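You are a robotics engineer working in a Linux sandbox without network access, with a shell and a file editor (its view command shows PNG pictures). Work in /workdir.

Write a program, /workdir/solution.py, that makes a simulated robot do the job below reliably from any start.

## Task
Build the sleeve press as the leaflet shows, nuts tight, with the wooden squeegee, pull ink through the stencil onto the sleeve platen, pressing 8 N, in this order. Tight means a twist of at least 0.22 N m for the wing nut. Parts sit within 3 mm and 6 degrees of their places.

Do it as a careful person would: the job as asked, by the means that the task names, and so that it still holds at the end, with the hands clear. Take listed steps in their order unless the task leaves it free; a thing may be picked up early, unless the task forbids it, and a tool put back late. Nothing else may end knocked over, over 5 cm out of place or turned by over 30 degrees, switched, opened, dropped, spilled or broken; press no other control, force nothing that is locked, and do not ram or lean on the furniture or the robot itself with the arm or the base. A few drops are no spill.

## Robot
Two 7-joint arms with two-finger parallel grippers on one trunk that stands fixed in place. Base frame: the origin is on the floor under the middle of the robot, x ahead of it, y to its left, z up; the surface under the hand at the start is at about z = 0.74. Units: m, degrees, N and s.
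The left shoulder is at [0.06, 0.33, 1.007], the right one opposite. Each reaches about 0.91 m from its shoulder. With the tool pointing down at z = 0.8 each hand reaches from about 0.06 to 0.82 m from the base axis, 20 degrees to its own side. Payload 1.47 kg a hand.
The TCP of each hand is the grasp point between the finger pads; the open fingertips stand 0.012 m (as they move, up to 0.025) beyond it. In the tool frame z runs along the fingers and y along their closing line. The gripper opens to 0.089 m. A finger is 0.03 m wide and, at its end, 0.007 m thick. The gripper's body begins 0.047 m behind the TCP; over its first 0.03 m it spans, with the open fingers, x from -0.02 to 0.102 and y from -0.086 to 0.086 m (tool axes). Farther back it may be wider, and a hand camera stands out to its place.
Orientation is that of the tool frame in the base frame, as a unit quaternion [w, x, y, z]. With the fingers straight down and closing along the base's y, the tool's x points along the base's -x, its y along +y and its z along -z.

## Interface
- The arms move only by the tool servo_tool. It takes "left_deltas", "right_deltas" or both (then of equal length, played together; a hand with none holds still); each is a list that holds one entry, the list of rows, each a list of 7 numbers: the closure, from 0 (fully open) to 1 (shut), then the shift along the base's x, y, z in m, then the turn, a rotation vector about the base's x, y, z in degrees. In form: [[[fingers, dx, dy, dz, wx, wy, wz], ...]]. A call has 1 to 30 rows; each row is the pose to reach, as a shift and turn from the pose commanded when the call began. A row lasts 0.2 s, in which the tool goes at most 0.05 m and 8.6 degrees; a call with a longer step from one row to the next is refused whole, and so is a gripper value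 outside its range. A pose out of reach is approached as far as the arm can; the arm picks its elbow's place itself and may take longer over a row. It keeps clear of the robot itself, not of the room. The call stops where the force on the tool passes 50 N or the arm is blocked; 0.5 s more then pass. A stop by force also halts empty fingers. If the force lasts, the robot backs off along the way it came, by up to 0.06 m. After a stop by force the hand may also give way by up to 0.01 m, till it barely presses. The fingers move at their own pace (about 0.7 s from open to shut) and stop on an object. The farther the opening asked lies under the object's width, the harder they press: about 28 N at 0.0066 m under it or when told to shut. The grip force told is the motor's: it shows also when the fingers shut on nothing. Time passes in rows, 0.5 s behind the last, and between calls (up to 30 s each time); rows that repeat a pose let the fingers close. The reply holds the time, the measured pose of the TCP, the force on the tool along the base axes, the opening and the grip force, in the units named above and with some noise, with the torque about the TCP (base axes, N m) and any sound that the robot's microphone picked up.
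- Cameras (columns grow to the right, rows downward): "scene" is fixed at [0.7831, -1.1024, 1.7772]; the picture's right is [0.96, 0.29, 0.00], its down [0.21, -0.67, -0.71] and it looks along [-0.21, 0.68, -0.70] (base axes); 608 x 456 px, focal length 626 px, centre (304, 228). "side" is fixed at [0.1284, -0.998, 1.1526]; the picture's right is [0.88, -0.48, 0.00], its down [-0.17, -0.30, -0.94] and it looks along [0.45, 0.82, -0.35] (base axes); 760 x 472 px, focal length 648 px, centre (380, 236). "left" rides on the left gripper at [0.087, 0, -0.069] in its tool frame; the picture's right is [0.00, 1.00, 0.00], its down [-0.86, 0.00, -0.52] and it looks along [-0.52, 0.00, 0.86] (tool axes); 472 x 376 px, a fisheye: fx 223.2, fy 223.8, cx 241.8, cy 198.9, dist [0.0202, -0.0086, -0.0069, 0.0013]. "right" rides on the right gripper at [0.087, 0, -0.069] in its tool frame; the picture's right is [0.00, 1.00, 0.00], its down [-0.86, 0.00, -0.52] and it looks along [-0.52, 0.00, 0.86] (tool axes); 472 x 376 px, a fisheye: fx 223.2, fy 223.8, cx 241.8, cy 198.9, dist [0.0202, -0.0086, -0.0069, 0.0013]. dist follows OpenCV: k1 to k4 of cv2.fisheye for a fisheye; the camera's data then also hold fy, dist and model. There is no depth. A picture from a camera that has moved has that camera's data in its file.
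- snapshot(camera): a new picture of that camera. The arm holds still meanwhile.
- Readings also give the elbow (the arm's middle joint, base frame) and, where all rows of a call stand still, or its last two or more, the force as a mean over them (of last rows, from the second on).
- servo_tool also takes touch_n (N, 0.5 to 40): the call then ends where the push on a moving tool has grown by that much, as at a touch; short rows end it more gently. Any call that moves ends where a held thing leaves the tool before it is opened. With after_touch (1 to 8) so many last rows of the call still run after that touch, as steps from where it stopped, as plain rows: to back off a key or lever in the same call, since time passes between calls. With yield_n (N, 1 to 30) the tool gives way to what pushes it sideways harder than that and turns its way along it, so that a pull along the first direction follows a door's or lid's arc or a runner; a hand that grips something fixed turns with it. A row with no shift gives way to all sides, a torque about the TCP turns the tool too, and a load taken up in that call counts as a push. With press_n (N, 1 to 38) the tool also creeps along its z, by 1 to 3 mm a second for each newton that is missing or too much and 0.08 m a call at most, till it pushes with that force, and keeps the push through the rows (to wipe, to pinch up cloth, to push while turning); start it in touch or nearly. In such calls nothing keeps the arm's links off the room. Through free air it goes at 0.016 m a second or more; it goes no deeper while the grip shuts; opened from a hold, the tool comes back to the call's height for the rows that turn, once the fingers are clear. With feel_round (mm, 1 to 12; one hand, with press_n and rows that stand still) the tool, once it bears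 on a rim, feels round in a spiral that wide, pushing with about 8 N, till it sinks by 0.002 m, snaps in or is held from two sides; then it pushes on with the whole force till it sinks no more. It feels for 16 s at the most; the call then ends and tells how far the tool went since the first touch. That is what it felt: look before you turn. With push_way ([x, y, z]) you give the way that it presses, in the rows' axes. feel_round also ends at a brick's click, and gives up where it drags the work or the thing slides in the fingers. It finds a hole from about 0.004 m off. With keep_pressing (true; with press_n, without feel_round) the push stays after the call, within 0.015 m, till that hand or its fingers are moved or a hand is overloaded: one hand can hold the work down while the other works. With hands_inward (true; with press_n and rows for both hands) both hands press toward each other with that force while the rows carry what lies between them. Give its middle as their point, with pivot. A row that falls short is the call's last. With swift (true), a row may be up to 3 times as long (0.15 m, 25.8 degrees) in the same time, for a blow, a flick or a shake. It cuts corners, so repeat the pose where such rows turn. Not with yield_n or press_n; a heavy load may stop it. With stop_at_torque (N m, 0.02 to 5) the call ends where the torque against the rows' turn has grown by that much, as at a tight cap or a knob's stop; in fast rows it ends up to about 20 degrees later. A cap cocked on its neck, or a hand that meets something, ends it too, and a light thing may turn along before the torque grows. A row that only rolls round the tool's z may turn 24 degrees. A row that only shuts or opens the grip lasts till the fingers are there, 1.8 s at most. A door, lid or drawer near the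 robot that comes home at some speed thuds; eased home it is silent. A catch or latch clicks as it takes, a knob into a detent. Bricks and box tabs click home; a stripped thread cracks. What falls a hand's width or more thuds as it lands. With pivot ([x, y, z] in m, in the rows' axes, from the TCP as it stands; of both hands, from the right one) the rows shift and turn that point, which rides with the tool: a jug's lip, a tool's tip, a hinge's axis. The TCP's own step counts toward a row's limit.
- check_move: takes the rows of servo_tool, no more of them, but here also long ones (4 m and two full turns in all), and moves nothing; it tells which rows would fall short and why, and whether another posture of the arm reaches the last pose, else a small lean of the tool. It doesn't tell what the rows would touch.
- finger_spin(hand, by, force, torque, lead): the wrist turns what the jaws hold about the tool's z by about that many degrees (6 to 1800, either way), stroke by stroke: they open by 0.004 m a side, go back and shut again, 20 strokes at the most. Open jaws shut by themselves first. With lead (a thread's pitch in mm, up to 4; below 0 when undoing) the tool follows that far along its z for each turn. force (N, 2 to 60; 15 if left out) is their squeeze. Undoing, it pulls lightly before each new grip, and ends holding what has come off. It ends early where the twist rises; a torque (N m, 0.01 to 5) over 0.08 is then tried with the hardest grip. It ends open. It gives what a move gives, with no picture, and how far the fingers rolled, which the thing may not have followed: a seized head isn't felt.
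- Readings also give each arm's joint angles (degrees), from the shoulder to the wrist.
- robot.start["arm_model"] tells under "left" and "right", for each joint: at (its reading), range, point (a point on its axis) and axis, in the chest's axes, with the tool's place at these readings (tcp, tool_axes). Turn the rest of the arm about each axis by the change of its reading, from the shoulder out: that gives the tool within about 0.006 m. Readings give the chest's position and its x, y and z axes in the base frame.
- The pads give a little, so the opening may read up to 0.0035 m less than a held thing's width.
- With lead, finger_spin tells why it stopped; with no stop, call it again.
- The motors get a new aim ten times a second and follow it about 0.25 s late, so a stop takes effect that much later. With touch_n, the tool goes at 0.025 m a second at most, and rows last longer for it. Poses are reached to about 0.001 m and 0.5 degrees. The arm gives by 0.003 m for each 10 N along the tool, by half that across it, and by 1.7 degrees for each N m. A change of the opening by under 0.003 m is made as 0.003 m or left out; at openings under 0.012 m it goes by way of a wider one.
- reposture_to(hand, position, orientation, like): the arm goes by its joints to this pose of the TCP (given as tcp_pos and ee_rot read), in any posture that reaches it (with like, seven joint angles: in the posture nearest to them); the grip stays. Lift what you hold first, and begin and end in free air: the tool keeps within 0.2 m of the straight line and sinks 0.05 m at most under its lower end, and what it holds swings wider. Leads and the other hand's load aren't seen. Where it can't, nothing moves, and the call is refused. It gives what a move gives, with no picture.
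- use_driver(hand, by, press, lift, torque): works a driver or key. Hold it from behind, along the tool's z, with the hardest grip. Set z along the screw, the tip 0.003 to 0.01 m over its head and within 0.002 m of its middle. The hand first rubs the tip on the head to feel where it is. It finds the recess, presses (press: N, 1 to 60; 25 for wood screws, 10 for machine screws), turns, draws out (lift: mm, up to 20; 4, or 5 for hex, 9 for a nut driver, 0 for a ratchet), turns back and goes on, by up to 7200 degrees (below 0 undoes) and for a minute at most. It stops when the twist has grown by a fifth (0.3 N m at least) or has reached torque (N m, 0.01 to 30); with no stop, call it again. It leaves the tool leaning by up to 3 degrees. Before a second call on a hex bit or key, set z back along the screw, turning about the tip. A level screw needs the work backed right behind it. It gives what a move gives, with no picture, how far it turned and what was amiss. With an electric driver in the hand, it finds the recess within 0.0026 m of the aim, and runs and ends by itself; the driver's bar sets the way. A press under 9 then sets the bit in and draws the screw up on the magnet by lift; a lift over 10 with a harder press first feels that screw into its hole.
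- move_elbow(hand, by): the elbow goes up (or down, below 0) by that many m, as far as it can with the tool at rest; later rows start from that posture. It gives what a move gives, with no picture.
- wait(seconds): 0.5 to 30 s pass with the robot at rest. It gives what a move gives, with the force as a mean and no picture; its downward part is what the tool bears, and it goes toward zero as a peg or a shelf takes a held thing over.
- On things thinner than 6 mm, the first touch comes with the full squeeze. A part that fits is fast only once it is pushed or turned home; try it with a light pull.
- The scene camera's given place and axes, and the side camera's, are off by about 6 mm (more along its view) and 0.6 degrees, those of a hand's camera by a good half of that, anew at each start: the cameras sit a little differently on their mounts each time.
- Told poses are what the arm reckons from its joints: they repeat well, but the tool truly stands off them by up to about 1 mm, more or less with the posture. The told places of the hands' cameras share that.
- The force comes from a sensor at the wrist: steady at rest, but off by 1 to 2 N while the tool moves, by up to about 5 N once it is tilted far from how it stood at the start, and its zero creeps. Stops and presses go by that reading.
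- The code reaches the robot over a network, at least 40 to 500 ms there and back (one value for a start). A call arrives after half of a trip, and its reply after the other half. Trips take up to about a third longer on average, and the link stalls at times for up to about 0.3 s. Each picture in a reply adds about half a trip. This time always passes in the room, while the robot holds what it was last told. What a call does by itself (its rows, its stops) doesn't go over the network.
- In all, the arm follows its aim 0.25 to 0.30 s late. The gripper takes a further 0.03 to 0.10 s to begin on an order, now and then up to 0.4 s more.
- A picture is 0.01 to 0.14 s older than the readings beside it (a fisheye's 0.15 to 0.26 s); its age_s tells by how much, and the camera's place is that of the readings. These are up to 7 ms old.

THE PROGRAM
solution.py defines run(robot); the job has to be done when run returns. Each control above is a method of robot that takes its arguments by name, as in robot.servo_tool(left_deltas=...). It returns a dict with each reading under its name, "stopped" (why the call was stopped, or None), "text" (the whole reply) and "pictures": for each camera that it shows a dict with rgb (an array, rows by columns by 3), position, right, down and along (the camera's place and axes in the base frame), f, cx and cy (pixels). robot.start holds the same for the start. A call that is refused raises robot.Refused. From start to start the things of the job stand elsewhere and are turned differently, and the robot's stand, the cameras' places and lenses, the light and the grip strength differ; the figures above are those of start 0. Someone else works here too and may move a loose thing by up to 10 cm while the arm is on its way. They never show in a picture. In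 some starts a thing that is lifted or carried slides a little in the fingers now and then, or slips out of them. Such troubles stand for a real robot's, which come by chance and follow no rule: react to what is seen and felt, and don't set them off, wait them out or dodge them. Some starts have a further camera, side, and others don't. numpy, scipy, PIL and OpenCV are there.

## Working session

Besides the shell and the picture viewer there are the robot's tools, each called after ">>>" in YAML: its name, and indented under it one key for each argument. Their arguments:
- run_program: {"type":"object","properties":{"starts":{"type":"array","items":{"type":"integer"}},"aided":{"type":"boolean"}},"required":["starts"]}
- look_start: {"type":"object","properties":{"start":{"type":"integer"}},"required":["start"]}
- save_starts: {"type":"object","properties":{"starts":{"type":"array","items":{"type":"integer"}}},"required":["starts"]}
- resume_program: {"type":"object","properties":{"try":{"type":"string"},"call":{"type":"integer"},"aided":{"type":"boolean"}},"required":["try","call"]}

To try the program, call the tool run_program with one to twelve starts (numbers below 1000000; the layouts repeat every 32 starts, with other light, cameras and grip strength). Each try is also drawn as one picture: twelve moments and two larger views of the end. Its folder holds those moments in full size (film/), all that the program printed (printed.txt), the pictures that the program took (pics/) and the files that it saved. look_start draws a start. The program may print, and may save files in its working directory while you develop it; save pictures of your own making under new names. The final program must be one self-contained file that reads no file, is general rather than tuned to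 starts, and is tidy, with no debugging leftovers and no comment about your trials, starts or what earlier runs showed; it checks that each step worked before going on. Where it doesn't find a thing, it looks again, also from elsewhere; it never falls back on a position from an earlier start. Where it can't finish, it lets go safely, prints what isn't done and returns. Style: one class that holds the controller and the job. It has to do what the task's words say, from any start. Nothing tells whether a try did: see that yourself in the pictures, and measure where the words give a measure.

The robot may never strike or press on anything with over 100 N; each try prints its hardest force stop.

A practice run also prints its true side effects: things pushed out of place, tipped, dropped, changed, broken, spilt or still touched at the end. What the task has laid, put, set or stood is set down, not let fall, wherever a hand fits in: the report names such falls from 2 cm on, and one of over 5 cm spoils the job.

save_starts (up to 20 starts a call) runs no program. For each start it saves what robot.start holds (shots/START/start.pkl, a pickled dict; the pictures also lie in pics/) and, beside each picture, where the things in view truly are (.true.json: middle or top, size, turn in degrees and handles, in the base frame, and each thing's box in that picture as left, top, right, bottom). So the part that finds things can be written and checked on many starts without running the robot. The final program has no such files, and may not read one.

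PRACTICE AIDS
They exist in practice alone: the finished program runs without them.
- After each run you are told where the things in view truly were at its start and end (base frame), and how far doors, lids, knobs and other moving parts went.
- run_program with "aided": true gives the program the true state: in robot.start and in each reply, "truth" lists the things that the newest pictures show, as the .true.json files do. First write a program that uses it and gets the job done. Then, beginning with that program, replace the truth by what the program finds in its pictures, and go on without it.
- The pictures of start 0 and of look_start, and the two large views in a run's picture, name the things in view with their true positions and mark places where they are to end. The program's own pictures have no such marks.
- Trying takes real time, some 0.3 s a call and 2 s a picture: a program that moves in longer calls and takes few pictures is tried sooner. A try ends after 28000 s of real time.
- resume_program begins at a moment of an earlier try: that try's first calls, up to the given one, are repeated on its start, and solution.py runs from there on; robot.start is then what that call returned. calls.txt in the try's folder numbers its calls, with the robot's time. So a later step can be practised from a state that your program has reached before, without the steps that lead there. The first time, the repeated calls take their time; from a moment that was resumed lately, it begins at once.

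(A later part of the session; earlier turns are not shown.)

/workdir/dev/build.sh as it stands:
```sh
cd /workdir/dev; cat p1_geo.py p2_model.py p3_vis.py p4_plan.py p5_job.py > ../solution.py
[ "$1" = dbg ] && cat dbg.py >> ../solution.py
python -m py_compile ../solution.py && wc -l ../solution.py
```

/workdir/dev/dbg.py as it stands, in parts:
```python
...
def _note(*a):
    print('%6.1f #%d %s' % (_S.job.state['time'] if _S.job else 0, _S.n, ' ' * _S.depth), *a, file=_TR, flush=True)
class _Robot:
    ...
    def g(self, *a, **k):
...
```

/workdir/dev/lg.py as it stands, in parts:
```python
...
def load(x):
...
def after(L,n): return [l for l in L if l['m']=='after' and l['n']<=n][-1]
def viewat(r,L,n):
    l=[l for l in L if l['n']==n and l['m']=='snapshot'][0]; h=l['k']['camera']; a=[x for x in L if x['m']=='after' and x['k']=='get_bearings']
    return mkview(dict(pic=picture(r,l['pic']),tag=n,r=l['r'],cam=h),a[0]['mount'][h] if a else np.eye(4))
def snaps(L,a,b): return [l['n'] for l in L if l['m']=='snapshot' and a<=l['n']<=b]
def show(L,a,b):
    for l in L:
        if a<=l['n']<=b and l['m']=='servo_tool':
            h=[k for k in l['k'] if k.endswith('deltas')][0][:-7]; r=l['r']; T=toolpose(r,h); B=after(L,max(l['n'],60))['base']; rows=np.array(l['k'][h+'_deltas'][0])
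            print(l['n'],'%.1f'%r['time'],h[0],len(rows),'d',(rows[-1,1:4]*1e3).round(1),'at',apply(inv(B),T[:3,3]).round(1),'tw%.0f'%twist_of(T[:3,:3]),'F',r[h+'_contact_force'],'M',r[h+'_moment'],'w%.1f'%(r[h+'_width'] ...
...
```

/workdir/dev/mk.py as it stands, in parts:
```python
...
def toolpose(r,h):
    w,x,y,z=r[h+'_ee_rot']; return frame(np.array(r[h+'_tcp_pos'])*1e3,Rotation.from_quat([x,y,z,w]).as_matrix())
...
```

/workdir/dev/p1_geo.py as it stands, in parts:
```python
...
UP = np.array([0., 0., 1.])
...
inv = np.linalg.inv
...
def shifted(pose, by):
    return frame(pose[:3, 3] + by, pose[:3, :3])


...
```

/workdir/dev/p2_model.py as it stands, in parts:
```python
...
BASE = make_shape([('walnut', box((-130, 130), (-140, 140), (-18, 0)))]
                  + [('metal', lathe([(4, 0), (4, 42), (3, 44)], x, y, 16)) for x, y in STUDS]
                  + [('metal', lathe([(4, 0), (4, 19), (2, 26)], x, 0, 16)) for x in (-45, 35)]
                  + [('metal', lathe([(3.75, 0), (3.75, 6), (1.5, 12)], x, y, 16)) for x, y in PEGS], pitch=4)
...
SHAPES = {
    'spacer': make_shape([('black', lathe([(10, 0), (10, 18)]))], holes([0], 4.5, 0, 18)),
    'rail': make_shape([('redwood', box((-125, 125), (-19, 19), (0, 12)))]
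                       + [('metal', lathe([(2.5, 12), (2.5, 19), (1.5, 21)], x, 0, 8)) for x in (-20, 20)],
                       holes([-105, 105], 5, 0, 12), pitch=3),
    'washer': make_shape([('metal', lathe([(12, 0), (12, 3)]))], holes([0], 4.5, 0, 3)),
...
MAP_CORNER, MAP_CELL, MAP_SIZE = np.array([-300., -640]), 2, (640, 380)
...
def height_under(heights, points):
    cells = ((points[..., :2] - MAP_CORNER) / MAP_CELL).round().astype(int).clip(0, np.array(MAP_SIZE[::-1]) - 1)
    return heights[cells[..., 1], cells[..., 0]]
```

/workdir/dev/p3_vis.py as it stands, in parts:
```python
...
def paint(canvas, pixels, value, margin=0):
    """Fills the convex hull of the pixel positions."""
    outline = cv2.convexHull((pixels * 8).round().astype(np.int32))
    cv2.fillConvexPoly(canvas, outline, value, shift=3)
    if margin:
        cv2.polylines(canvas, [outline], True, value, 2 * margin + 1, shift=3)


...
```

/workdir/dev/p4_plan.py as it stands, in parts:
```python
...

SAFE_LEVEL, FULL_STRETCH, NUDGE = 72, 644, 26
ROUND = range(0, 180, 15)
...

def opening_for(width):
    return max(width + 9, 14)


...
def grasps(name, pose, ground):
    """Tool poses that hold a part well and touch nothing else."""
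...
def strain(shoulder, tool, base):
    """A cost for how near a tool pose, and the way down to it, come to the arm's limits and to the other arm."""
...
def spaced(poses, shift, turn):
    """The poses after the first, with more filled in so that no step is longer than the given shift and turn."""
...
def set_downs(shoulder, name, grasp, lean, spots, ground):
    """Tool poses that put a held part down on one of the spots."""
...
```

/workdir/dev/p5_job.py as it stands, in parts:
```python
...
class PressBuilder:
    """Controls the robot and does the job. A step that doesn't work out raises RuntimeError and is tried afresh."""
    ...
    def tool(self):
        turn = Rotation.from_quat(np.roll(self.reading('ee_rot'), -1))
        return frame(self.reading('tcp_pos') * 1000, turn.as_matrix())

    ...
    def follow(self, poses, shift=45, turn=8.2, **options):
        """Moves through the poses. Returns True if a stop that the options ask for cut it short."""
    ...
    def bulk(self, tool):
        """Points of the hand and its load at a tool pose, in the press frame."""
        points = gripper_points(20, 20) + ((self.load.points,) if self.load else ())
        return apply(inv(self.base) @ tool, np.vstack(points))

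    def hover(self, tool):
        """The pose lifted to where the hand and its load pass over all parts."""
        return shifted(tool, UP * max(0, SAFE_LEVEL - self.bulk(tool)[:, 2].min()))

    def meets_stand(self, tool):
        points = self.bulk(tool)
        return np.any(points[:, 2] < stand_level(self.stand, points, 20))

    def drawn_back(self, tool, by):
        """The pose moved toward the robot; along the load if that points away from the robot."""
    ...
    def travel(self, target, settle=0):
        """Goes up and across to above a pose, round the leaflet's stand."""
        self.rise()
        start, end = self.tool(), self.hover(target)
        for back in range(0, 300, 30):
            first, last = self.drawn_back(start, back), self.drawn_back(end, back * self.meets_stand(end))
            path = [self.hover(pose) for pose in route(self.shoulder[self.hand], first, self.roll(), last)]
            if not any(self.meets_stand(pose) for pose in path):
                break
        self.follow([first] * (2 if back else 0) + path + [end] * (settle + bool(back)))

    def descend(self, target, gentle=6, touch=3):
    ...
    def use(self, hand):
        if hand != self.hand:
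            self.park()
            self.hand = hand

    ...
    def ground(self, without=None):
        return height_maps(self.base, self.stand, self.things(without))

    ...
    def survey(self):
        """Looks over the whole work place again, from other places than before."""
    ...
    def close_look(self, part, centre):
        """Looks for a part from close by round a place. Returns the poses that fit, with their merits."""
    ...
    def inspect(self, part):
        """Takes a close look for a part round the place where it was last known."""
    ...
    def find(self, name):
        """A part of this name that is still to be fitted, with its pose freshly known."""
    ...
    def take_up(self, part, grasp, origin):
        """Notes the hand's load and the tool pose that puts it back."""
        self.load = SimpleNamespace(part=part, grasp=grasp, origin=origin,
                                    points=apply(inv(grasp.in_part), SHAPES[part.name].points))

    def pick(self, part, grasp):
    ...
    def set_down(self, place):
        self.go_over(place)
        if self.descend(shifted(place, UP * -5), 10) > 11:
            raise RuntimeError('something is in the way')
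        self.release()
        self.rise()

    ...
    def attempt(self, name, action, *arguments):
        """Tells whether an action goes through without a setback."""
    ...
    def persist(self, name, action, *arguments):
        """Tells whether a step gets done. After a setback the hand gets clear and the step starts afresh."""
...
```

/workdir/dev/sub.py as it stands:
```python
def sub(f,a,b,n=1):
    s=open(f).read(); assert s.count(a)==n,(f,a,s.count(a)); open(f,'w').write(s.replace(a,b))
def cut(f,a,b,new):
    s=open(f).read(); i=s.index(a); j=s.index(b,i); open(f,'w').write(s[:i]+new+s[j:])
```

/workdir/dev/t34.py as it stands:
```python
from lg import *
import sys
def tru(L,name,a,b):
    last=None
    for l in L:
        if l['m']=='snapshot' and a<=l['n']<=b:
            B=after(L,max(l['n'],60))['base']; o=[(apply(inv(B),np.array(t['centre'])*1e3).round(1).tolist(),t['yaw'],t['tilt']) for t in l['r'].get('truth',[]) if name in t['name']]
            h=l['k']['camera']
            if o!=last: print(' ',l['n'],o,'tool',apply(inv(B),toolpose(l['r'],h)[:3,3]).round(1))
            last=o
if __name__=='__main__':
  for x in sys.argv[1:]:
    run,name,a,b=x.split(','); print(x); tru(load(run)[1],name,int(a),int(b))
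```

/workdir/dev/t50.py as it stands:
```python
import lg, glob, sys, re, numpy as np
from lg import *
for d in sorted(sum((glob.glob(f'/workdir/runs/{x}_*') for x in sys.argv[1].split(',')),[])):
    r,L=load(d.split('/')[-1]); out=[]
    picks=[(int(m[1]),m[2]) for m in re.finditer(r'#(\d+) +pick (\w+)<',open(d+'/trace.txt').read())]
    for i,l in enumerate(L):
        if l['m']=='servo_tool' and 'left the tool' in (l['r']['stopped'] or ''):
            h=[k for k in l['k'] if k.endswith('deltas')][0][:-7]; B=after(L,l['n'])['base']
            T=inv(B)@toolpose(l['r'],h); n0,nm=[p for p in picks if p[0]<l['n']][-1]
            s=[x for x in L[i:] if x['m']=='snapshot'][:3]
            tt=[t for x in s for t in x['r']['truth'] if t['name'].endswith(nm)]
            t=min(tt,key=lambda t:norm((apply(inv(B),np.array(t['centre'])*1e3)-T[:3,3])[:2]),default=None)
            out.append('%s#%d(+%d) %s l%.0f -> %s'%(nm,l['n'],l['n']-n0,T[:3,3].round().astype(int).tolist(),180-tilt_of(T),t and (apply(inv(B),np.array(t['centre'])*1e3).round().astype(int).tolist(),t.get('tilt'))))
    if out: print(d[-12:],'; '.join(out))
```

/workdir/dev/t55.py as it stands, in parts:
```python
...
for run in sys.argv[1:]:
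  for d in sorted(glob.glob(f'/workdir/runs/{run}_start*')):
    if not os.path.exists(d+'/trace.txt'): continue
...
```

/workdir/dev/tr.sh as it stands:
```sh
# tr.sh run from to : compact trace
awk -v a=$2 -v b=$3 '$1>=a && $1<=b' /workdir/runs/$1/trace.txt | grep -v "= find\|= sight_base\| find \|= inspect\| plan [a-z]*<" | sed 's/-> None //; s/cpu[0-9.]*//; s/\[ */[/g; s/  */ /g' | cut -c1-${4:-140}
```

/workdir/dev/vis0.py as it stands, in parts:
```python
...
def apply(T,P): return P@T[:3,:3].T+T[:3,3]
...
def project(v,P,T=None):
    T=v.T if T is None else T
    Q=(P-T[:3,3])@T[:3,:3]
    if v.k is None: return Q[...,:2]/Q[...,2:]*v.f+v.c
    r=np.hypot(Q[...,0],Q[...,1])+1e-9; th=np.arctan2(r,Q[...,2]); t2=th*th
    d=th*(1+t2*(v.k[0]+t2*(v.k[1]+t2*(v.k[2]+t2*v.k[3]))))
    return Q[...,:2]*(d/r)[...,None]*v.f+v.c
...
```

```bash
cd /workdir/dev; bash tr.sh 033_start458 2630 2800 170 | grep -v "refine fitted\|genexpr\|untangle\|!!\|locate [^p]\|locate pad" | head -30; python3 t34.py 033_start458,platen,1360,1470 | cut -c1-150 | head -5;  python3 t34.py 033_start458,nut,1360,1470 | cut -c1-150 | head -5
```

```text
2634.9 #1367 = sink 793.9 [-0.6 -0.4 -0.6] -> 796.6 F [-0.5 0.2 0.4] M0.00 w36.0 <-3.8 0.6 27.0|0>
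2636.2 #1368 = grip 45 F [-0.9 -0.4 -0.3] M0.00 w44.8 <-3.9 0.5 26.9|0>
2636.2 #1368 confirm riser<-5.0 0.0 0.0|0> t0
2640.9 #1373 refine confirm moved [1.8 -0.2 2.8] turn [1.1 -0.6 -0.4] sup 0.87 vs platen riser [-0.9 -0.1 1.9] t0
2640.9 #1374 = plan -> plan(grasp(right w56 l0 g0) fit><-5.0 0.0 41.2|0> c0.0) F [-0.6 -0.3 -0.2] M0.00 w88.8 
2640.9 #1374 pick platen<0.5 -210.9 -18.0|0> t0 grasp(right w56 l0 g0)
2646.0 #1378 refine pick moved [0.2 0.9 1.5] turn [-0. -0. 0.3] sup 0.65 vs sleeve platen [-1.1 0.1 1.1] t0
2653.9 #1381 = descend <0.7 -210.0 6.2|0> -> 0.5 F [-0.9 -1.5 1.3] M-0.03 w65.2 <0.7 -210.8 6.7|0>
2659.8 #1382 = grip 46 F [-0.5 -0.4 2.5] M0.05 w62.0 <1.4 -209.8 7.1|0>
2661.3 #1383 = grip 65 F [-0.7 -0.3 -0.3] M-0.01 w64.8 <0.8 -209.9 5.8|0>
2661.3 #1383 SETBACK platen the grip missed
2663.2 #1384 inspect platen<0.7 -210.0 -18.0|0> t0
2668.8 #1390 locate platen ['<1.9 -207.4 -18.0|0> 0.95+0.66']
2668.8 #1391 = plan -> plan(grasp(right w56 l0 g0) fit><-5.0 -0.0 41.2|0> c0.6) F [-0.6 -0.4 -0.1] M-0.01 w88.8 
2668.8 #1391 pick platen<1.9 -207.4 -18.0|0> t0 grasp(right w56 l0 g0)
2673.8 #1395 refine pick moved [-0.3 -0.1 0.7] turn [0. -0. 0.2] sup 0.74 vs sleeve platen [-1.2 -0.4 0.3] t0
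2679.3 #1397 = descend <1.6 -207.5 6.2|0> -> 21.9 F [-0.6 -0.3 -0.3] M-0.01 w64.8 <1.5 -207.0 28.1|0>
2679.3 #1397 SETBACK platen something is in the way of the fingers
2681.0 #1398 inspect platen<1.6 -207.5 -18.0|0> t0
2686.5 #1404 locate platen ['<1.4 -207.3 -18.0|0> 0.97+0.77']
2686.5 #1405 = plan -> plan(grasp(right w56 l0 g0) fit><10.0 0.0 41.2|0> c0.8) F [-0.7 -0.3 -0.4] M-0.02 w88.8 
2686.5 #1405 pick platen<1.4 -207.3 -18.0|0> t0 grasp(right w56 l0 g0)
2691.6 #1409 refine pick moved [0.5 -0.6 1. ] turn [0. 0. 0.1] sup 0.73 vs sleeve platen [-1. -0.7 0.6] t0
2699.1 #1412 = descend <16.8 -207.6 6.2|0> -> 0.5 F [-0.8 -0.7 0.4] M-0.02 w64.8 <16.4 -207.6 6.7|1>
2705.0 #1413 = grip 46 F [-2.9 -2. 8.1] M0.13 w61.2 <17.3 -206.9 11.2|1>
2707.1 #1414 = grip 65 F [-1. -0.1 -0.3] M-0.01 w65.2 <17.5 -206.6 11.0|1>
2707.1 #1414 SETBACK platen the grip missed
2708.9 #1415 survey
2739.5 #1433 take_stock [8]
2739.5 #1433 locate platen ['<2.7 -204.6 -18.0|0> 0.92+0.80']
033_start458,platen,1360,1470
  1360 [([-4.2, -35.5, 81.4], -90.0, 0), ([1.7, -209.5, -11.6], -91.0, 0)] tool [ -5.9 -34.9  98.7]
  1362 [([-3.8, 36.0, 80.4], -90.0, 0), ([1.8, -208.9, -11.6], -91.0, 0)] tool [-5.  35.3 98.8]
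  1371 [([-2.7, 1.0, 9.4], -90.0, 0), ([1.8, -208.9, -11.6], -91.0, 0)] tool [ -4.7 -35.1  98.1]
  1373 [([-2.3, -0.2, 9.4], -90.0, 0), ([1.8, -210.2, -11.6], -91.0, 0)] tool [-4.4 33.6 97.6]
033_start458,nut,1360,1470
  1360 [([125.5, -608.5, -759.6], -30.0, 0), ([5.7, -234.5, -1.6], -40.0, 143)] tool [ -5.9 -34.9  98.7]
  1362 [([126.7, -607.6, -759.6], -30.0, 0), ([5.8, -233.9, -1.6], -40.0, 143)] tool [-5.  35.3 98.8]
  1373 [([126.1, -609.1, -759.6], -30.0, 0), ([5.8, -235.2, -1.6], -40.0, 143)] tool [-4.4 33.6 97.6]
  1386 [([126.1, -609.1, -759.6], -30.0, 0), ([7.8, -233.2, -1.6], -29.0, 153)] tool [-101.7 -180.8  129.1]
```

```bash
cd /workdir/dev; cat > t60.py <<'E'
# real slips: where along the carry
from lg import *
import sys
for run in sys.argv[1:]:
  for d in sorted(glob.glob(f'/workdir/runs/{run}_start*')):
    try: r,L=load(d.split('/')[-1])
    except Exception: continue
    tr=open(d+'/trace.txt').read(); 
    import re
    for m in re.finditer(r'#(\d+) +SETBACK (\w+) .*(left the tool|slipped out)',tr) if 'SETBACK' in tr else re.finditer(r'#(\d+) +!! (pick|insert|set_down|pull) .*(left the tool|slipped out)',tr):
        n=int(m[1]); picks=[p for p in re.finditer(r'#(\d+) +pick (\w+)<(\S+) (\S+) (\S+)\|.*grasp\(\w+ w(\d+)',tr) if int(p[1])<=n]; p=picks[-1]
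        l=[l for l in L if l['n']==n and l['m']=='servo_tool']
        if not l: continue
        l=l[0]; h=[k for k in l['k'] if k.endswith('deltas')][0][:-7]; T=apply(inv(after(L,n)['base']),toolpose(l['r'],h)[:3,3])
        print(d[14:].replace('_start','/'),p[2],'w'+p[6],'from',[round(float(p[k])) for k in(3,4)],'at',T.round().astype(int).tolist())
E
python3 t60.py 025 026 027 028 029 030 031 033; python3 t50.py 027 028 030 | tr ';' '\n' | grep -v "(+[0-9][0-9][0-9])\|fork#[0-9]*(+3" | cut -c1-110
```

```text
025/0 nut w38 from [-138, -402] at [-62, -134, 106]
025/20 nut w3 from [-40, -304] at [-38, -303, 102]
025/27 spacer w20 from [-148, -197] at [-148, -196, 101]
026/0 fork w58 from [-130, 391] at [-55, -64, 95]
026/27 rail w38 from [218, -321] at [221, -321, 106]
027/20 platen w56 from [0, -208] at [0, -208, 98]
028/322 nut w3 from [-97, -325] at [-99, -325, 109]
028/328 nut w3 from [-20, -102] at [-20, -102, 108]
028/328 platen w56 from [-74, -213] at [-74, -213, 98]
028/348 platen w56 from [-64, -507] at [-63, -510, 104]
029/369 pad w43 from [-95, 229] at [-112, 247, 100]
030/400 nut w38 from [-124, -211] at [-116, -224, 61]
030/400 nut w38 from [-123, -220] at [-118, -254, 60]
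030/408 squeegee w22 from [-13, 212] at [-13, 209, 130]
030/408 squeegee w22 from [-13, 212] at [-13, 209, 130]
030/409 washer w24 from [19, -100] at [105, 108, 64]
030/410 squeegee w22 from [-48, 456] at [-48, 456, 130]
030/410 squeegee w22 from [-48, 456] at [-48, 456, 130]
031/417 rail w38 from [126, -304] at [124, -306, 101]
031/417 rail w38 from [126, -302] at [126, -300, 101]
031/419 nut w38 from [-80, -340] at [-103, -342, 100]
031/419 nut w3 from [-120, -302] at [-123, -304, 109]
031/419 squeegee w22 from [0, -219] at [-1, -220, 130]
031/421 pad w30 from [-120, 402] at [-120, 402, 104]
031/428 spacer w20 from [-96, -276] at [-9, -220, 100]
031/440 nut w10 from [-152, -402] at [-123, -196, 81]
033/451 squeegee w22 from [-22, 211] at [-23, 210, 129]
033/453 spacer w20 from [20, -380] at [38, -290, 103]
033/459 nut w10 from [24, -285] at [-3, -112, 87]
 platen#671(+9) [0, -208, 98] l0 -> ([1, -206, -12], 0)
s/027_start3 nut#426(+96) [104, -106, 69] l0 -> ([105, -105, 43], 0)
```

```bash
cd /workdir/dev; for k in 2_model 3_vis 4_plan 5_job; do cp p$k.py bak_p${k}_033.txt; done; python3 - <<'E'
from sub import *
sub('p4_plan.py',"SAFE_LEVEL, FULL_STRETCH, NUDGE = 72, 644, 26","SAFE_LEVEL, LOW_LEVEL, FULL_STRETCH, NUDGE = 72, 25, 644, 26")
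sub('p4_plan.py',"def opening_for(width):",'''def skyline(ground, least):
    """How high a load is carried over each place: well clear of all that stands near, but no higher."""
    heights = np.clip(cv2.dilate(ground.tops, np.ones((71, 71))) + 20, least, SAFE_LEVEL)
    paint(heights, (BASE.solids[0][:, :2] - MAP_CORNER) / MAP_CELL, SAFE_LEVEL)
    return heights


def opening_for(width):''')
sub('p5_job.py',"""        return shifted(tool, UP * max(0, SAFE_LEVEL - self.bulk(tool)[:, 2].min()))
""","""        points = self.bulk(tool)
        level = height_under(self.load.skyline, points) if self.load else SAFE_LEVEL
        return shifted(tool, UP * max(0, np.max(level - points[:, 2])))
""")
sub('p5_job.py',"""        self.follow([first] * (2 if back else 0) + path + [end] * (settle + bool(back)))
""","""        path = [start] + [first] * (2 if back else 0) + path + [end] * (settle + bool(back))
        self.follow([self.hover(pose) for pose in spaced(path, 45, 8.2)])
""")
sub('p5_job.py',"""        self.load = SimpleNamespace(part=part, grasp=grasp, origin=origin,
                                    points=apply(inv(grasp.in_part), SHAPES[part.name].points))
""","""        least = SAFE_LEVEL if any(other.pose is None for other in self.parts) else LOW_LEVEL
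        self.load = SimpleNamespace(part=part, grasp=grasp, origin=origin, skyline=skyline(self.ground(part), least),
                                    points=apply(inv(grasp.in_part), SHAPES[part.name].edge))
""")
E
cat > variant.py <<'E'
_CAP = 1500
def _work(self):
    self.persist('b', self.get_bearings)
    platen = [p for p in self.parts if p.name == 'platen'][0]; self.inspect(platen); rng = np.random.default_rng(_START)
    def put(name, x):
        part = self.find(name); ground = self.ground(part)
        spot = apply(platen.pose, [x, rng.uniform(-8, 8), 12])
        G = sorted((g for g in grasps(name, part.pose, ground)), key=lambda g: g.cost + strain(self.shoulder['right'], g.tool, self.base)); g = G[0]; g.hand = 'right'
        self.use('right'); self.pick(part, g)
        place = next(set_downs(self.shoulder['right'], name, g, g.lean, [spot], self.ground(part)), None)
        if place is None:
            place = shifted(g.tool, spot - apply(part.pose, SHAPES[name].centre)); place[2, 3] = g.tool[2, 3] + spot[2] - apply(part.pose, SHAPES[name].points)[:, 2].min() + 2
        self.set_down(place); _note('PUT', name); pose = part.pose; part.pose = None
        self.close_look(part, spot + [*rng.uniform(-30, 30, 2), 8]); self.close_look(part, spot + UP * 8); part.pose = pose
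    for name, x in zip(('spacer', 'nut', 'washer'), rng.permutation([-50, 0, 50])):
        self.attempt(name, put, name, x) or [self.attempt('c', m) for m in (self.let_go, self.rise)]
    self.survey()
PressBuilder.work = _work
E
cd ..; bash dev/build.sh dbg
```

```text
1875 ../solution.py
```

>>> run_program:
  starts: [463,464,465,466]
  aided: true

```text
start 463: the program ran to its end; ended at 353 s after 169 calls; force stops 0; side effects: none; picture: runs/034_start463/film.png
truly, at the start (base frame, m): rail spacer middle [0.361, -0.171, 0.761], turned -114.0 degrees; rail washer middle [0.581, -0.305, 0.762], turned -90.0 degrees; rail spacer middle [0.415, -0.295, 0.761], turned 94.0 degrees; rail washer middle [0.581, -0.361, 0.762], turned -90.0 degrees; register rail middle [0.739, -0.234, 0.759], turned -172.0 degrees; platen riser middle [0.499, -0.355, 0.761], turned -150.0 degrees; sleeve platen middle [0.521, -0.148, 0.758], turned -90.0 degrees; sleeve screen middle [0.565, 0.415, 0.769], turned -90.0 degrees; wing nut middle [0.617, -0.374, 0.76], turned 90.0 degrees; screen pad middle [0.343, 0.182, 0.762], turned -164.0 degrees; wing nut middle [0.653, -0.306, 0.76], turned 121.0 degrees; screen pad middle [0.359, 0.492, 0.767], turned -52.0 degrees; register fork middle [0.392, 0.446, 0.76], turned -171.0 degrees; wooden squeegee middle [0.561, 0.27, 0.789], turned -90.0 degrees; press base middle [0.521, 0.06, 0.783], turned -90.0 degrees; press board middle [0.521, 0.06, 0.755], turned -90.0 degrees
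truly, at the end (base frame, m): rail spacer middle [0.361, -0.171, 0.761], turned -114.0 degrees; rail washer middle [0.472, -0.146, 0.765], turned -65.0 degrees; rail spacer middle [0.571, -0.151, 0.773], turned 125.0 degrees; rail washer middle [0.581, -0.361, 0.762], turned -90.0 degrees; register rail middle [0.74, -0.234, 0.759], turned -172.0 degrees; platen riser middle [0.499, -0.355, 0.761], turned -149.0 degrees; sleeve platen middle [0.521, -0.148, 0.758], turned -90.0 degrees; sleeve screen middle [0.565, 0.415, 0.769], turned -90.0 degrees; wing nut middle [0.617, -0.372, 0.76], turned 90.0 degrees; screen pad middle [0.343, 0.182, 0.762], turned -165.0 degrees; wing nut middle [0.521, -0.151, 0.772], turned -159.0 degrees; screen pad middle [0.36, 0.49, 0.767], turned -58.0 degrees; register fork middle [0.392, 0.446, 0.76], turned -171.0 degrees; wooden squeegee middle [0.561, 0.27, 0.789], turned -90.0 degrees; press base middle [0.521, 0.06, 0.783], turned -90.0 degrees; press board middle [0.521, 0.06, 0.755], turned -90.0 degrees
t=352 calls=169 pics=57 cpu=49 mem=274

start 464: the program ran to its end; ended at 288 s after 161 calls; force stops 0; side effects: sp spacer0 on the floor; sp washer0 on the floor; sp nut0 on the floor; picture: runs/034_start464/film.png
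truly, at the start (base frame, m): rail spacer middle [0.472, -0.088, 0.761], turned -100.0 degrees; rail washer middle [0.581, -0.255, 0.762], turned -90.0 degrees; rail spacer middle [0.579, -0.195, 0.761], turned 58.0 degrees; rail washer middle [0.581, -0.311, 0.762], turned -90.0 degrees; register rail middle [0.646, -0.195, 0.762], turned -90.0 degrees; platen riser middle [0.503, -0.258, 0.761], turned 150.0 degrees; sleeve platen middle [0.347, 0.131, 0.755], turned 0.0 degrees; sleeve screen middle [0.565, 0.465, 0.769], turned -90.0 degrees; wing nut middle [0.361, -0.121, 0.76], turned -24.0 degrees; screen pad middle [0.408, 0.553, 0.767], turned 15.0 degrees; wing nut middle [0.422, -0.315, 0.76], turned -19.0 degrees; screen pad middle [0.356, 0.384, 0.767], turned -53.0 degrees; register fork middle [0.365, 0.453, 0.76], turned 20.0 degrees; wooden squeegee middle [0.484, 0.332, 0.789], turned -20.0 degrees; press base middle [0.521, 0.11, 0.783], turned -90.0 degrees; press board middle [0.521, 0.11, 0.755], turned -90.0 degrees
truly, at the end (base frame, m): rail spacer middle [0.296, 0.334, 0.009], turned -55.0 degrees; rail washer middle [0.243, 0.126, 0.001], turned -104.0 degrees; rail spacer middle [0.579, -0.195, 0.761], turned 58.0 degrees; rail washer middle [0.581, -0.311, 0.762], turned -90.0 degrees; register rail middle [0.646, -0.195, 0.762], turned -90.0 degrees; platen riser middle [0.503, -0.258, 0.761], turned 150.0 degrees; sleeve platen middle [0.347, 0.131, 0.755], turned 1.0 degrees; sleeve screen middle [0.565, 0.465, 0.769], turned -90.0 degrees; wing nut middle [-0.593, 0.636, 0.006], turned 92.0 degrees; screen pad middle [0.409, 0.555, 0.767], turned 55.0 degrees; wing nut middle [0.424, -0.316, 0.76], turned -19.0 degrees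; screen pad middle [0.358, 0.382, 0.767], turned -58.0 degrees; register fork middle [0.365, 0.453, 0.76], turned 20.0 degrees; wooden squeegee middle [0.484, 0.332, 0.789], turned -20.0 degrees; press base middle [0.521, 0.11, 0.783], turned -90.0 degrees; press board middle [0.521, 0.11, 0.755], turned -90.0 degrees
washer: something is in the way
t=288 calls=161 pics=51 cpu=48 mem=275

start 465: the program ran to its end; ended at 291 s after 170 calls; force stops 0; side effects: none; picture: runs/034_start465/film.png
truly, at the start (base frame, m): rail spacer middle [0.528, -0.431, 0.761], turned -115.0 degrees; rail washer middle [0.681, -0.455, 0.762], turned -90.0 degrees; rail spacer middle [0.476, -0.45, 0.761], turned 6.0 degrees; rail washer middle [0.681, -0.511, 0.762], turned -90.0 degrees; register rail middle [0.746, -0.395, 0.762], turned -90.0 degrees; platen riser middle [0.621, -0.387, 0.761], turned -90.0 degrees; sleeve platen middle [0.621, -0.298, 0.758], turned -90.0 degrees; sleeve screen middle [0.665, 0.265, 0.769], turned -90.0 degrees; wing nut middle [0.555, -0.507, 0.76], turned 156.0 degrees; screen pad middle [0.516, 0.158, 0.767], turned -63.0 degrees; wing nut middle [0.452, -0.521, 0.752], turned 69.0 degrees; screen pad middle [0.578, 0.139, 0.767], turned 41.0 degrees; register fork middle [0.472, 0.248, 0.76], turned -123.0 degrees; wooden squeegee middle [0.64, 0.079, 0.789], turned -2.0 degrees; press base middle [0.621, -0.09, 0.783], turned -90.0 degrees; press board middle [0.621, -0.09, 0.755], turned -90.0 degrees
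truly, at the end (base frame, m): rail spacer middle [0.623, -0.302, 0.773], turned -112.0 degrees; rail washer middle [0.673, -0.299, 0.765], turned -88.0 degrees; rail spacer middle [0.476, -0.45, 0.761], turned 6.0 degrees; rail washer middle [0.681, -0.511, 0.762], turned -90.0 degrees; register rail middle [0.746, -0.395, 0.762], turned -90.0 degrees; platen riser middle [0.621, -0.387, 0.761], turned -90.0 degrees; sleeve platen middle [0.621, -0.298, 0.758], turned -90.0 degrees; sleeve screen middle [0.665, 0.265, 0.769], turned -90.0 degrees; wing nut middle [0.573, -0.301, 0.772], turned -177.0 degrees; screen pad middle [0.519, 0.159, 0.767], turned 18.0 degrees; wing nut middle [0.452, -0.521, 0.752], turned 69.0 degrees; screen pad middle [0.579, 0.138, 0.767], turned -46.0 degrees; register fork middle [0.472, 0.248, 0.76], turned -123.0 degrees; wooden squeegee middle [0.64, 0.079, 0.789], turned -2.0 degrees; press base middle [0.621, -0.09, 0.783], turned -90.0 degrees; press board middle [0.621, -0.09, 0.755], turned -90.0 degrees
t=290 calls=170 pics=57 cpu=50 mem=274

start 466: the program ran to its end; ended at 267 s after 169 calls; force stops 0; side effects: none; picture: runs/034_start466/film.png
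truly, at the start (base frame, m): rail spacer middle [0.284, -0.29, 0.761], turned 168.0 degrees; rail washer middle [0.481, -0.305, 0.762], turned -90.0 degrees; rail spacer middle [0.258, 0.036, 0.761], turned 75.0 degrees; rail washer middle [0.481, -0.361, 0.762], turned -90.0 degrees; register rail middle [0.546, -0.245, 0.762], turned -90.0 degrees; platen riser middle [0.334, -0.397, 0.759], turned -103.0 degrees; sleeve platen middle [0.388, -0.195, 0.758], turned -22.0 degrees; sleeve screen middle [0.465, 0.415, 0.769], turned -90.0 degrees; wing nut middle [0.285, -0.239, 0.76], turned 66.0 degrees; screen pad middle [0.405, 0.308, 0.767], turned -55.0 degrees; wing nut middle [0.366, -0.319, 0.76], turned 99.0 degrees; screen pad middle [0.3, 0.387, 0.767], turned -123.0 degrees; register fork middle [0.23, 0.188, 0.751], turned 75.0 degrees; wooden squeegee middle [0.357, 0.263, 0.789], turned 98.0 degrees; press base middle [0.421, 0.06, 0.783], turned -90.0 degrees; press board middle [0.421, 0.06, 0.755], turned -90.0 degrees
truly, at the end (base frame, m): rail spacer middle [0.41, -0.148, 0.773], turned 112.0 degrees; rail washer middle [0.377, -0.243, 0.765], turned -28.0 degrees; rail spacer middle [0.258, 0.036, 0.761], turned 75.0 degrees; rail washer middle [0.481, -0.361, 0.762], turned -90.0 degrees; register rail middle [0.546, -0.245, 0.762], turned -90.0 degrees; platen riser middle [0.334, -0.397, 0.759], turned -103.0 degrees; sleeve platen middle [0.388, -0.195, 0.758], turned -22.0 degrees; sleeve screen middle [0.465, 0.415, 0.769], turned -90.0 degrees; wing nut middle [0.284, -0.241, 0.76], turned 66.0 degrees; screen pad middle [0.403, 0.306, 0.767], turned -146.0 degrees; wing nut middle [0.391, -0.197, 0.772], turned 23.0 degrees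; screen pad middle [0.299, 0.388, 0.767], turned 146.0 degrees; register fork middle [0.23, 0.188, 0.751], turned 75.0 degrees; wooden squeegee middle [0.357, 0.263, 0.789], turned 98.0 degrees; press base middle [0.421, 0.06, 0.783], turned -90.0 degrees; press board middle [0.421, 0.06, 0.755], turned -90.0 degrees
t=267 calls=169 pics=57 cpu=52 mem=275
```

```bash
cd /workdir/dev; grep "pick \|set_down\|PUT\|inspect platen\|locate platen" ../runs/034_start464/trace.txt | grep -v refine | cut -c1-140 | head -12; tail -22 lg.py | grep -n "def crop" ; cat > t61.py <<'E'
from lg import *
rows=[]
for s in (463,465,466):
    r,L=load(f'034_start{s}'); tr=open(r+'/trace.txt').read(); import re
    n=int(re.findall(r'#(\d+) +PUT',tr)[-1]); S=snaps(L,n,n+14)[3:6]; a=after(L,n); P=[p for p in a['parts'] if p['name']=='platen'][0]['pose']; row=[]
    for k in S:
        v=viewat(r,L,k); c=project(v,P[:3,3][None])[0].astype(int); im=cv2.copyMakeBorder(v.image,100,100,100,100,0)[c[1]+100-75:c[1]+100+75,c[0]+100-95:c[0]+100+95]
        row.append(cv2.resize(im,None,fx=2.2,fy=2.2,interpolation=cv2.INTER_CUBIC))
    rows.append(np.hstack(row))
cv2.imwrite('/workdir/view/a.png',np.vstack(rows).clip(0,255)[...,::-1].astype(np.uint8))
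E
python3 t61.py
```

```text
  88.3 #54    locate platen ['<-180.8 20.8 -23.9|0> 0.79+0.46', '<-129.1 -291.4 -18.0|0> 0.00+0.21']
  88.3 #54  inspect platen<-180.8 20.8 -23.9|0> t0
 118.4 #61   locate platen ['<-171.9 20.8 -20.0|20> 0.96+0.69']
 118.4 #61  = inspect platen<-171.9 20.8 -20.0|20> t20 -> None F [ 0.1 -0.4 -0.2] M-0.01 w88.8 cpu1.0
 132.3 #68  pick spacer<-50.1 -198.5 -18.0|0> t0 grasp(right w20 l0 g0)
 146.9 #77  set_down <-175.5 -28.9 22.2|0>
 156.4 #82  PUT spacer
 184.7 #102  pick nut<-154.3 -223.3 -10.0|90> t90 grasp(right w10 l20 g0)
 202.4 #111  set_down <-163.7 72.9 28.4|20>
 212.7 #116  PUT nut
 233.7 #130  pick washer<59.1 -366.3 -9.0|0> t0 grasp(right w24 l0 g0)
 248.3 #139  set_down <-180.6 20.7 13.3|0>
```

View /workdir/view/a.png

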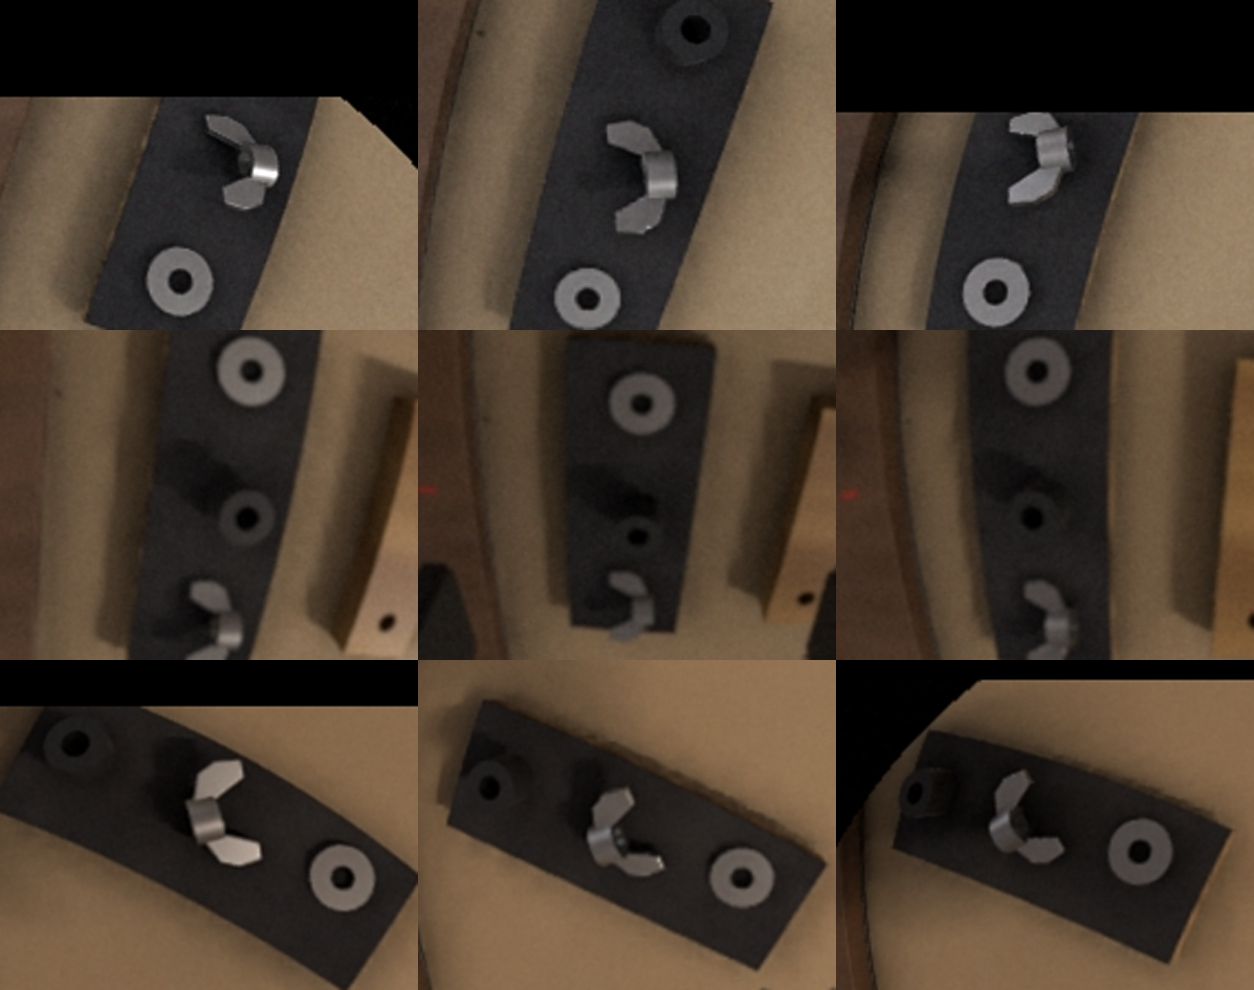

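```bash
cd /workdir/dev; for s in 463 465 466; do grep -A60 "PUT" ../runs/034_start$s/trace.txt | grep "PUT\|locate \(nut\|wash\|spa\)" | cut -c1-150 | sed 's/  */ /g' | tail -14; done
```

```text
 190.4 #82 PUT spacer
 198.8 #88 locate spacer ['<171.3 -291.6 -20.0|90> 0.15+0.26', '<174.2 -264.5 9.7|90> 0.06+0.21']
 207.6 #94 locate spacer ['<155.2 -204.3 -18.0|0> 0.01+0.24', '<161.8 -207.4 -30.0|0> 0.01+0.23', '<151.0 -194.7 -8.0|90> 0.01+0.22']
 216.7 #100 locate nut ['<123.0 -374.2 -10.0|89> 0.89+0.63']
 250.3 #114 PUT nut
 258.3 #120 locate nut ['<-163.4 -228.6 1.6|3> 0.00+0.47']
 267.9 #126 locate nut []
 297.8 #140 PUT washer
 305.3 #146 locate washer ['<-165.1 -231.5 -18.0|0> 0.00+0.32', '<-177.4 -235.8 -30.0|0> 0.01+0.24', '<-177.0 -151.1 -18.0|0> 0.01+0.23']
 314.7 #152 locate washer ['<-179.2 -207.6 -34.8|45> 0.04+0.37', '<-169.4 -236.8 -15.6|12> 0.01+0.38', '<-163.1 -226.6 -17.1|4> 0.01+0.33']
 160.5 #82 PUT spacer
 166.1 #88 locate spacer ['<135.5 -186.9 4.1|90> 0.00+0.10']
 172.2 #94 locate spacer []
 179.3 #100 locate nut ['<-68.2 -426.1 -10.1|87> 0.87+0.51', '<-175.0 -424.7 -18.1|74> 0.41+0.29']
 207.3 #115 PUT nut
 213.3 #121 locate nut ['<-195.9 -219.3 2.1|1> 0.00+0.18', '<-184.1 -207.7 -9.6|88> 0.00+0.14']
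 221.2 #127 locate nut ['<-181.8 -270.4 -10.4|88> 0.01+0.19']
 248.4 #141 PUT washer
 254.1 #147 locate washer []
 260.2 #153 locate washer ['<-26.8 -305.9 -1.0|0> 0.04+0.21', '<-32.8 -309.1 -18.0|0> 0.01+0.14']
 150.1 #82 PUT spacer
 155.0 #88 locate spacer []
 160.3 #94 locate spacer []
 165.6 #100 locate nut ['<-62.5 -383.6 -9.8|89> 0.87+0.65']
 192.4 #114 PUT nut
 197.9 #120 locate nut ['<-144.7 -295.9 -9.8|88> 0.00+0.57', '<-175.2 -225.1 -5.7|58> 0.00+0.24']
 205.3 #126 locate nut []
 228.3 #140 PUT washer
 233.9 #146 locate washer ['<-146.3 -306.8 -30.0|0> 0.00+0.26', '<-149.5 -280.8 -18.0|0> 0.00+0.25', '<-174.5 -372.2 -15.1|14> 0.01+0.24']
 239.7 #152 locate washer ['<-147.2 -303.9 -30.0|0> 0.00+0.28', '<-172.9 -365.3 -18.0|0> 0.01+0.21', '<-173.7 -238.5 -18.0|0> 0.00+0.20']
```

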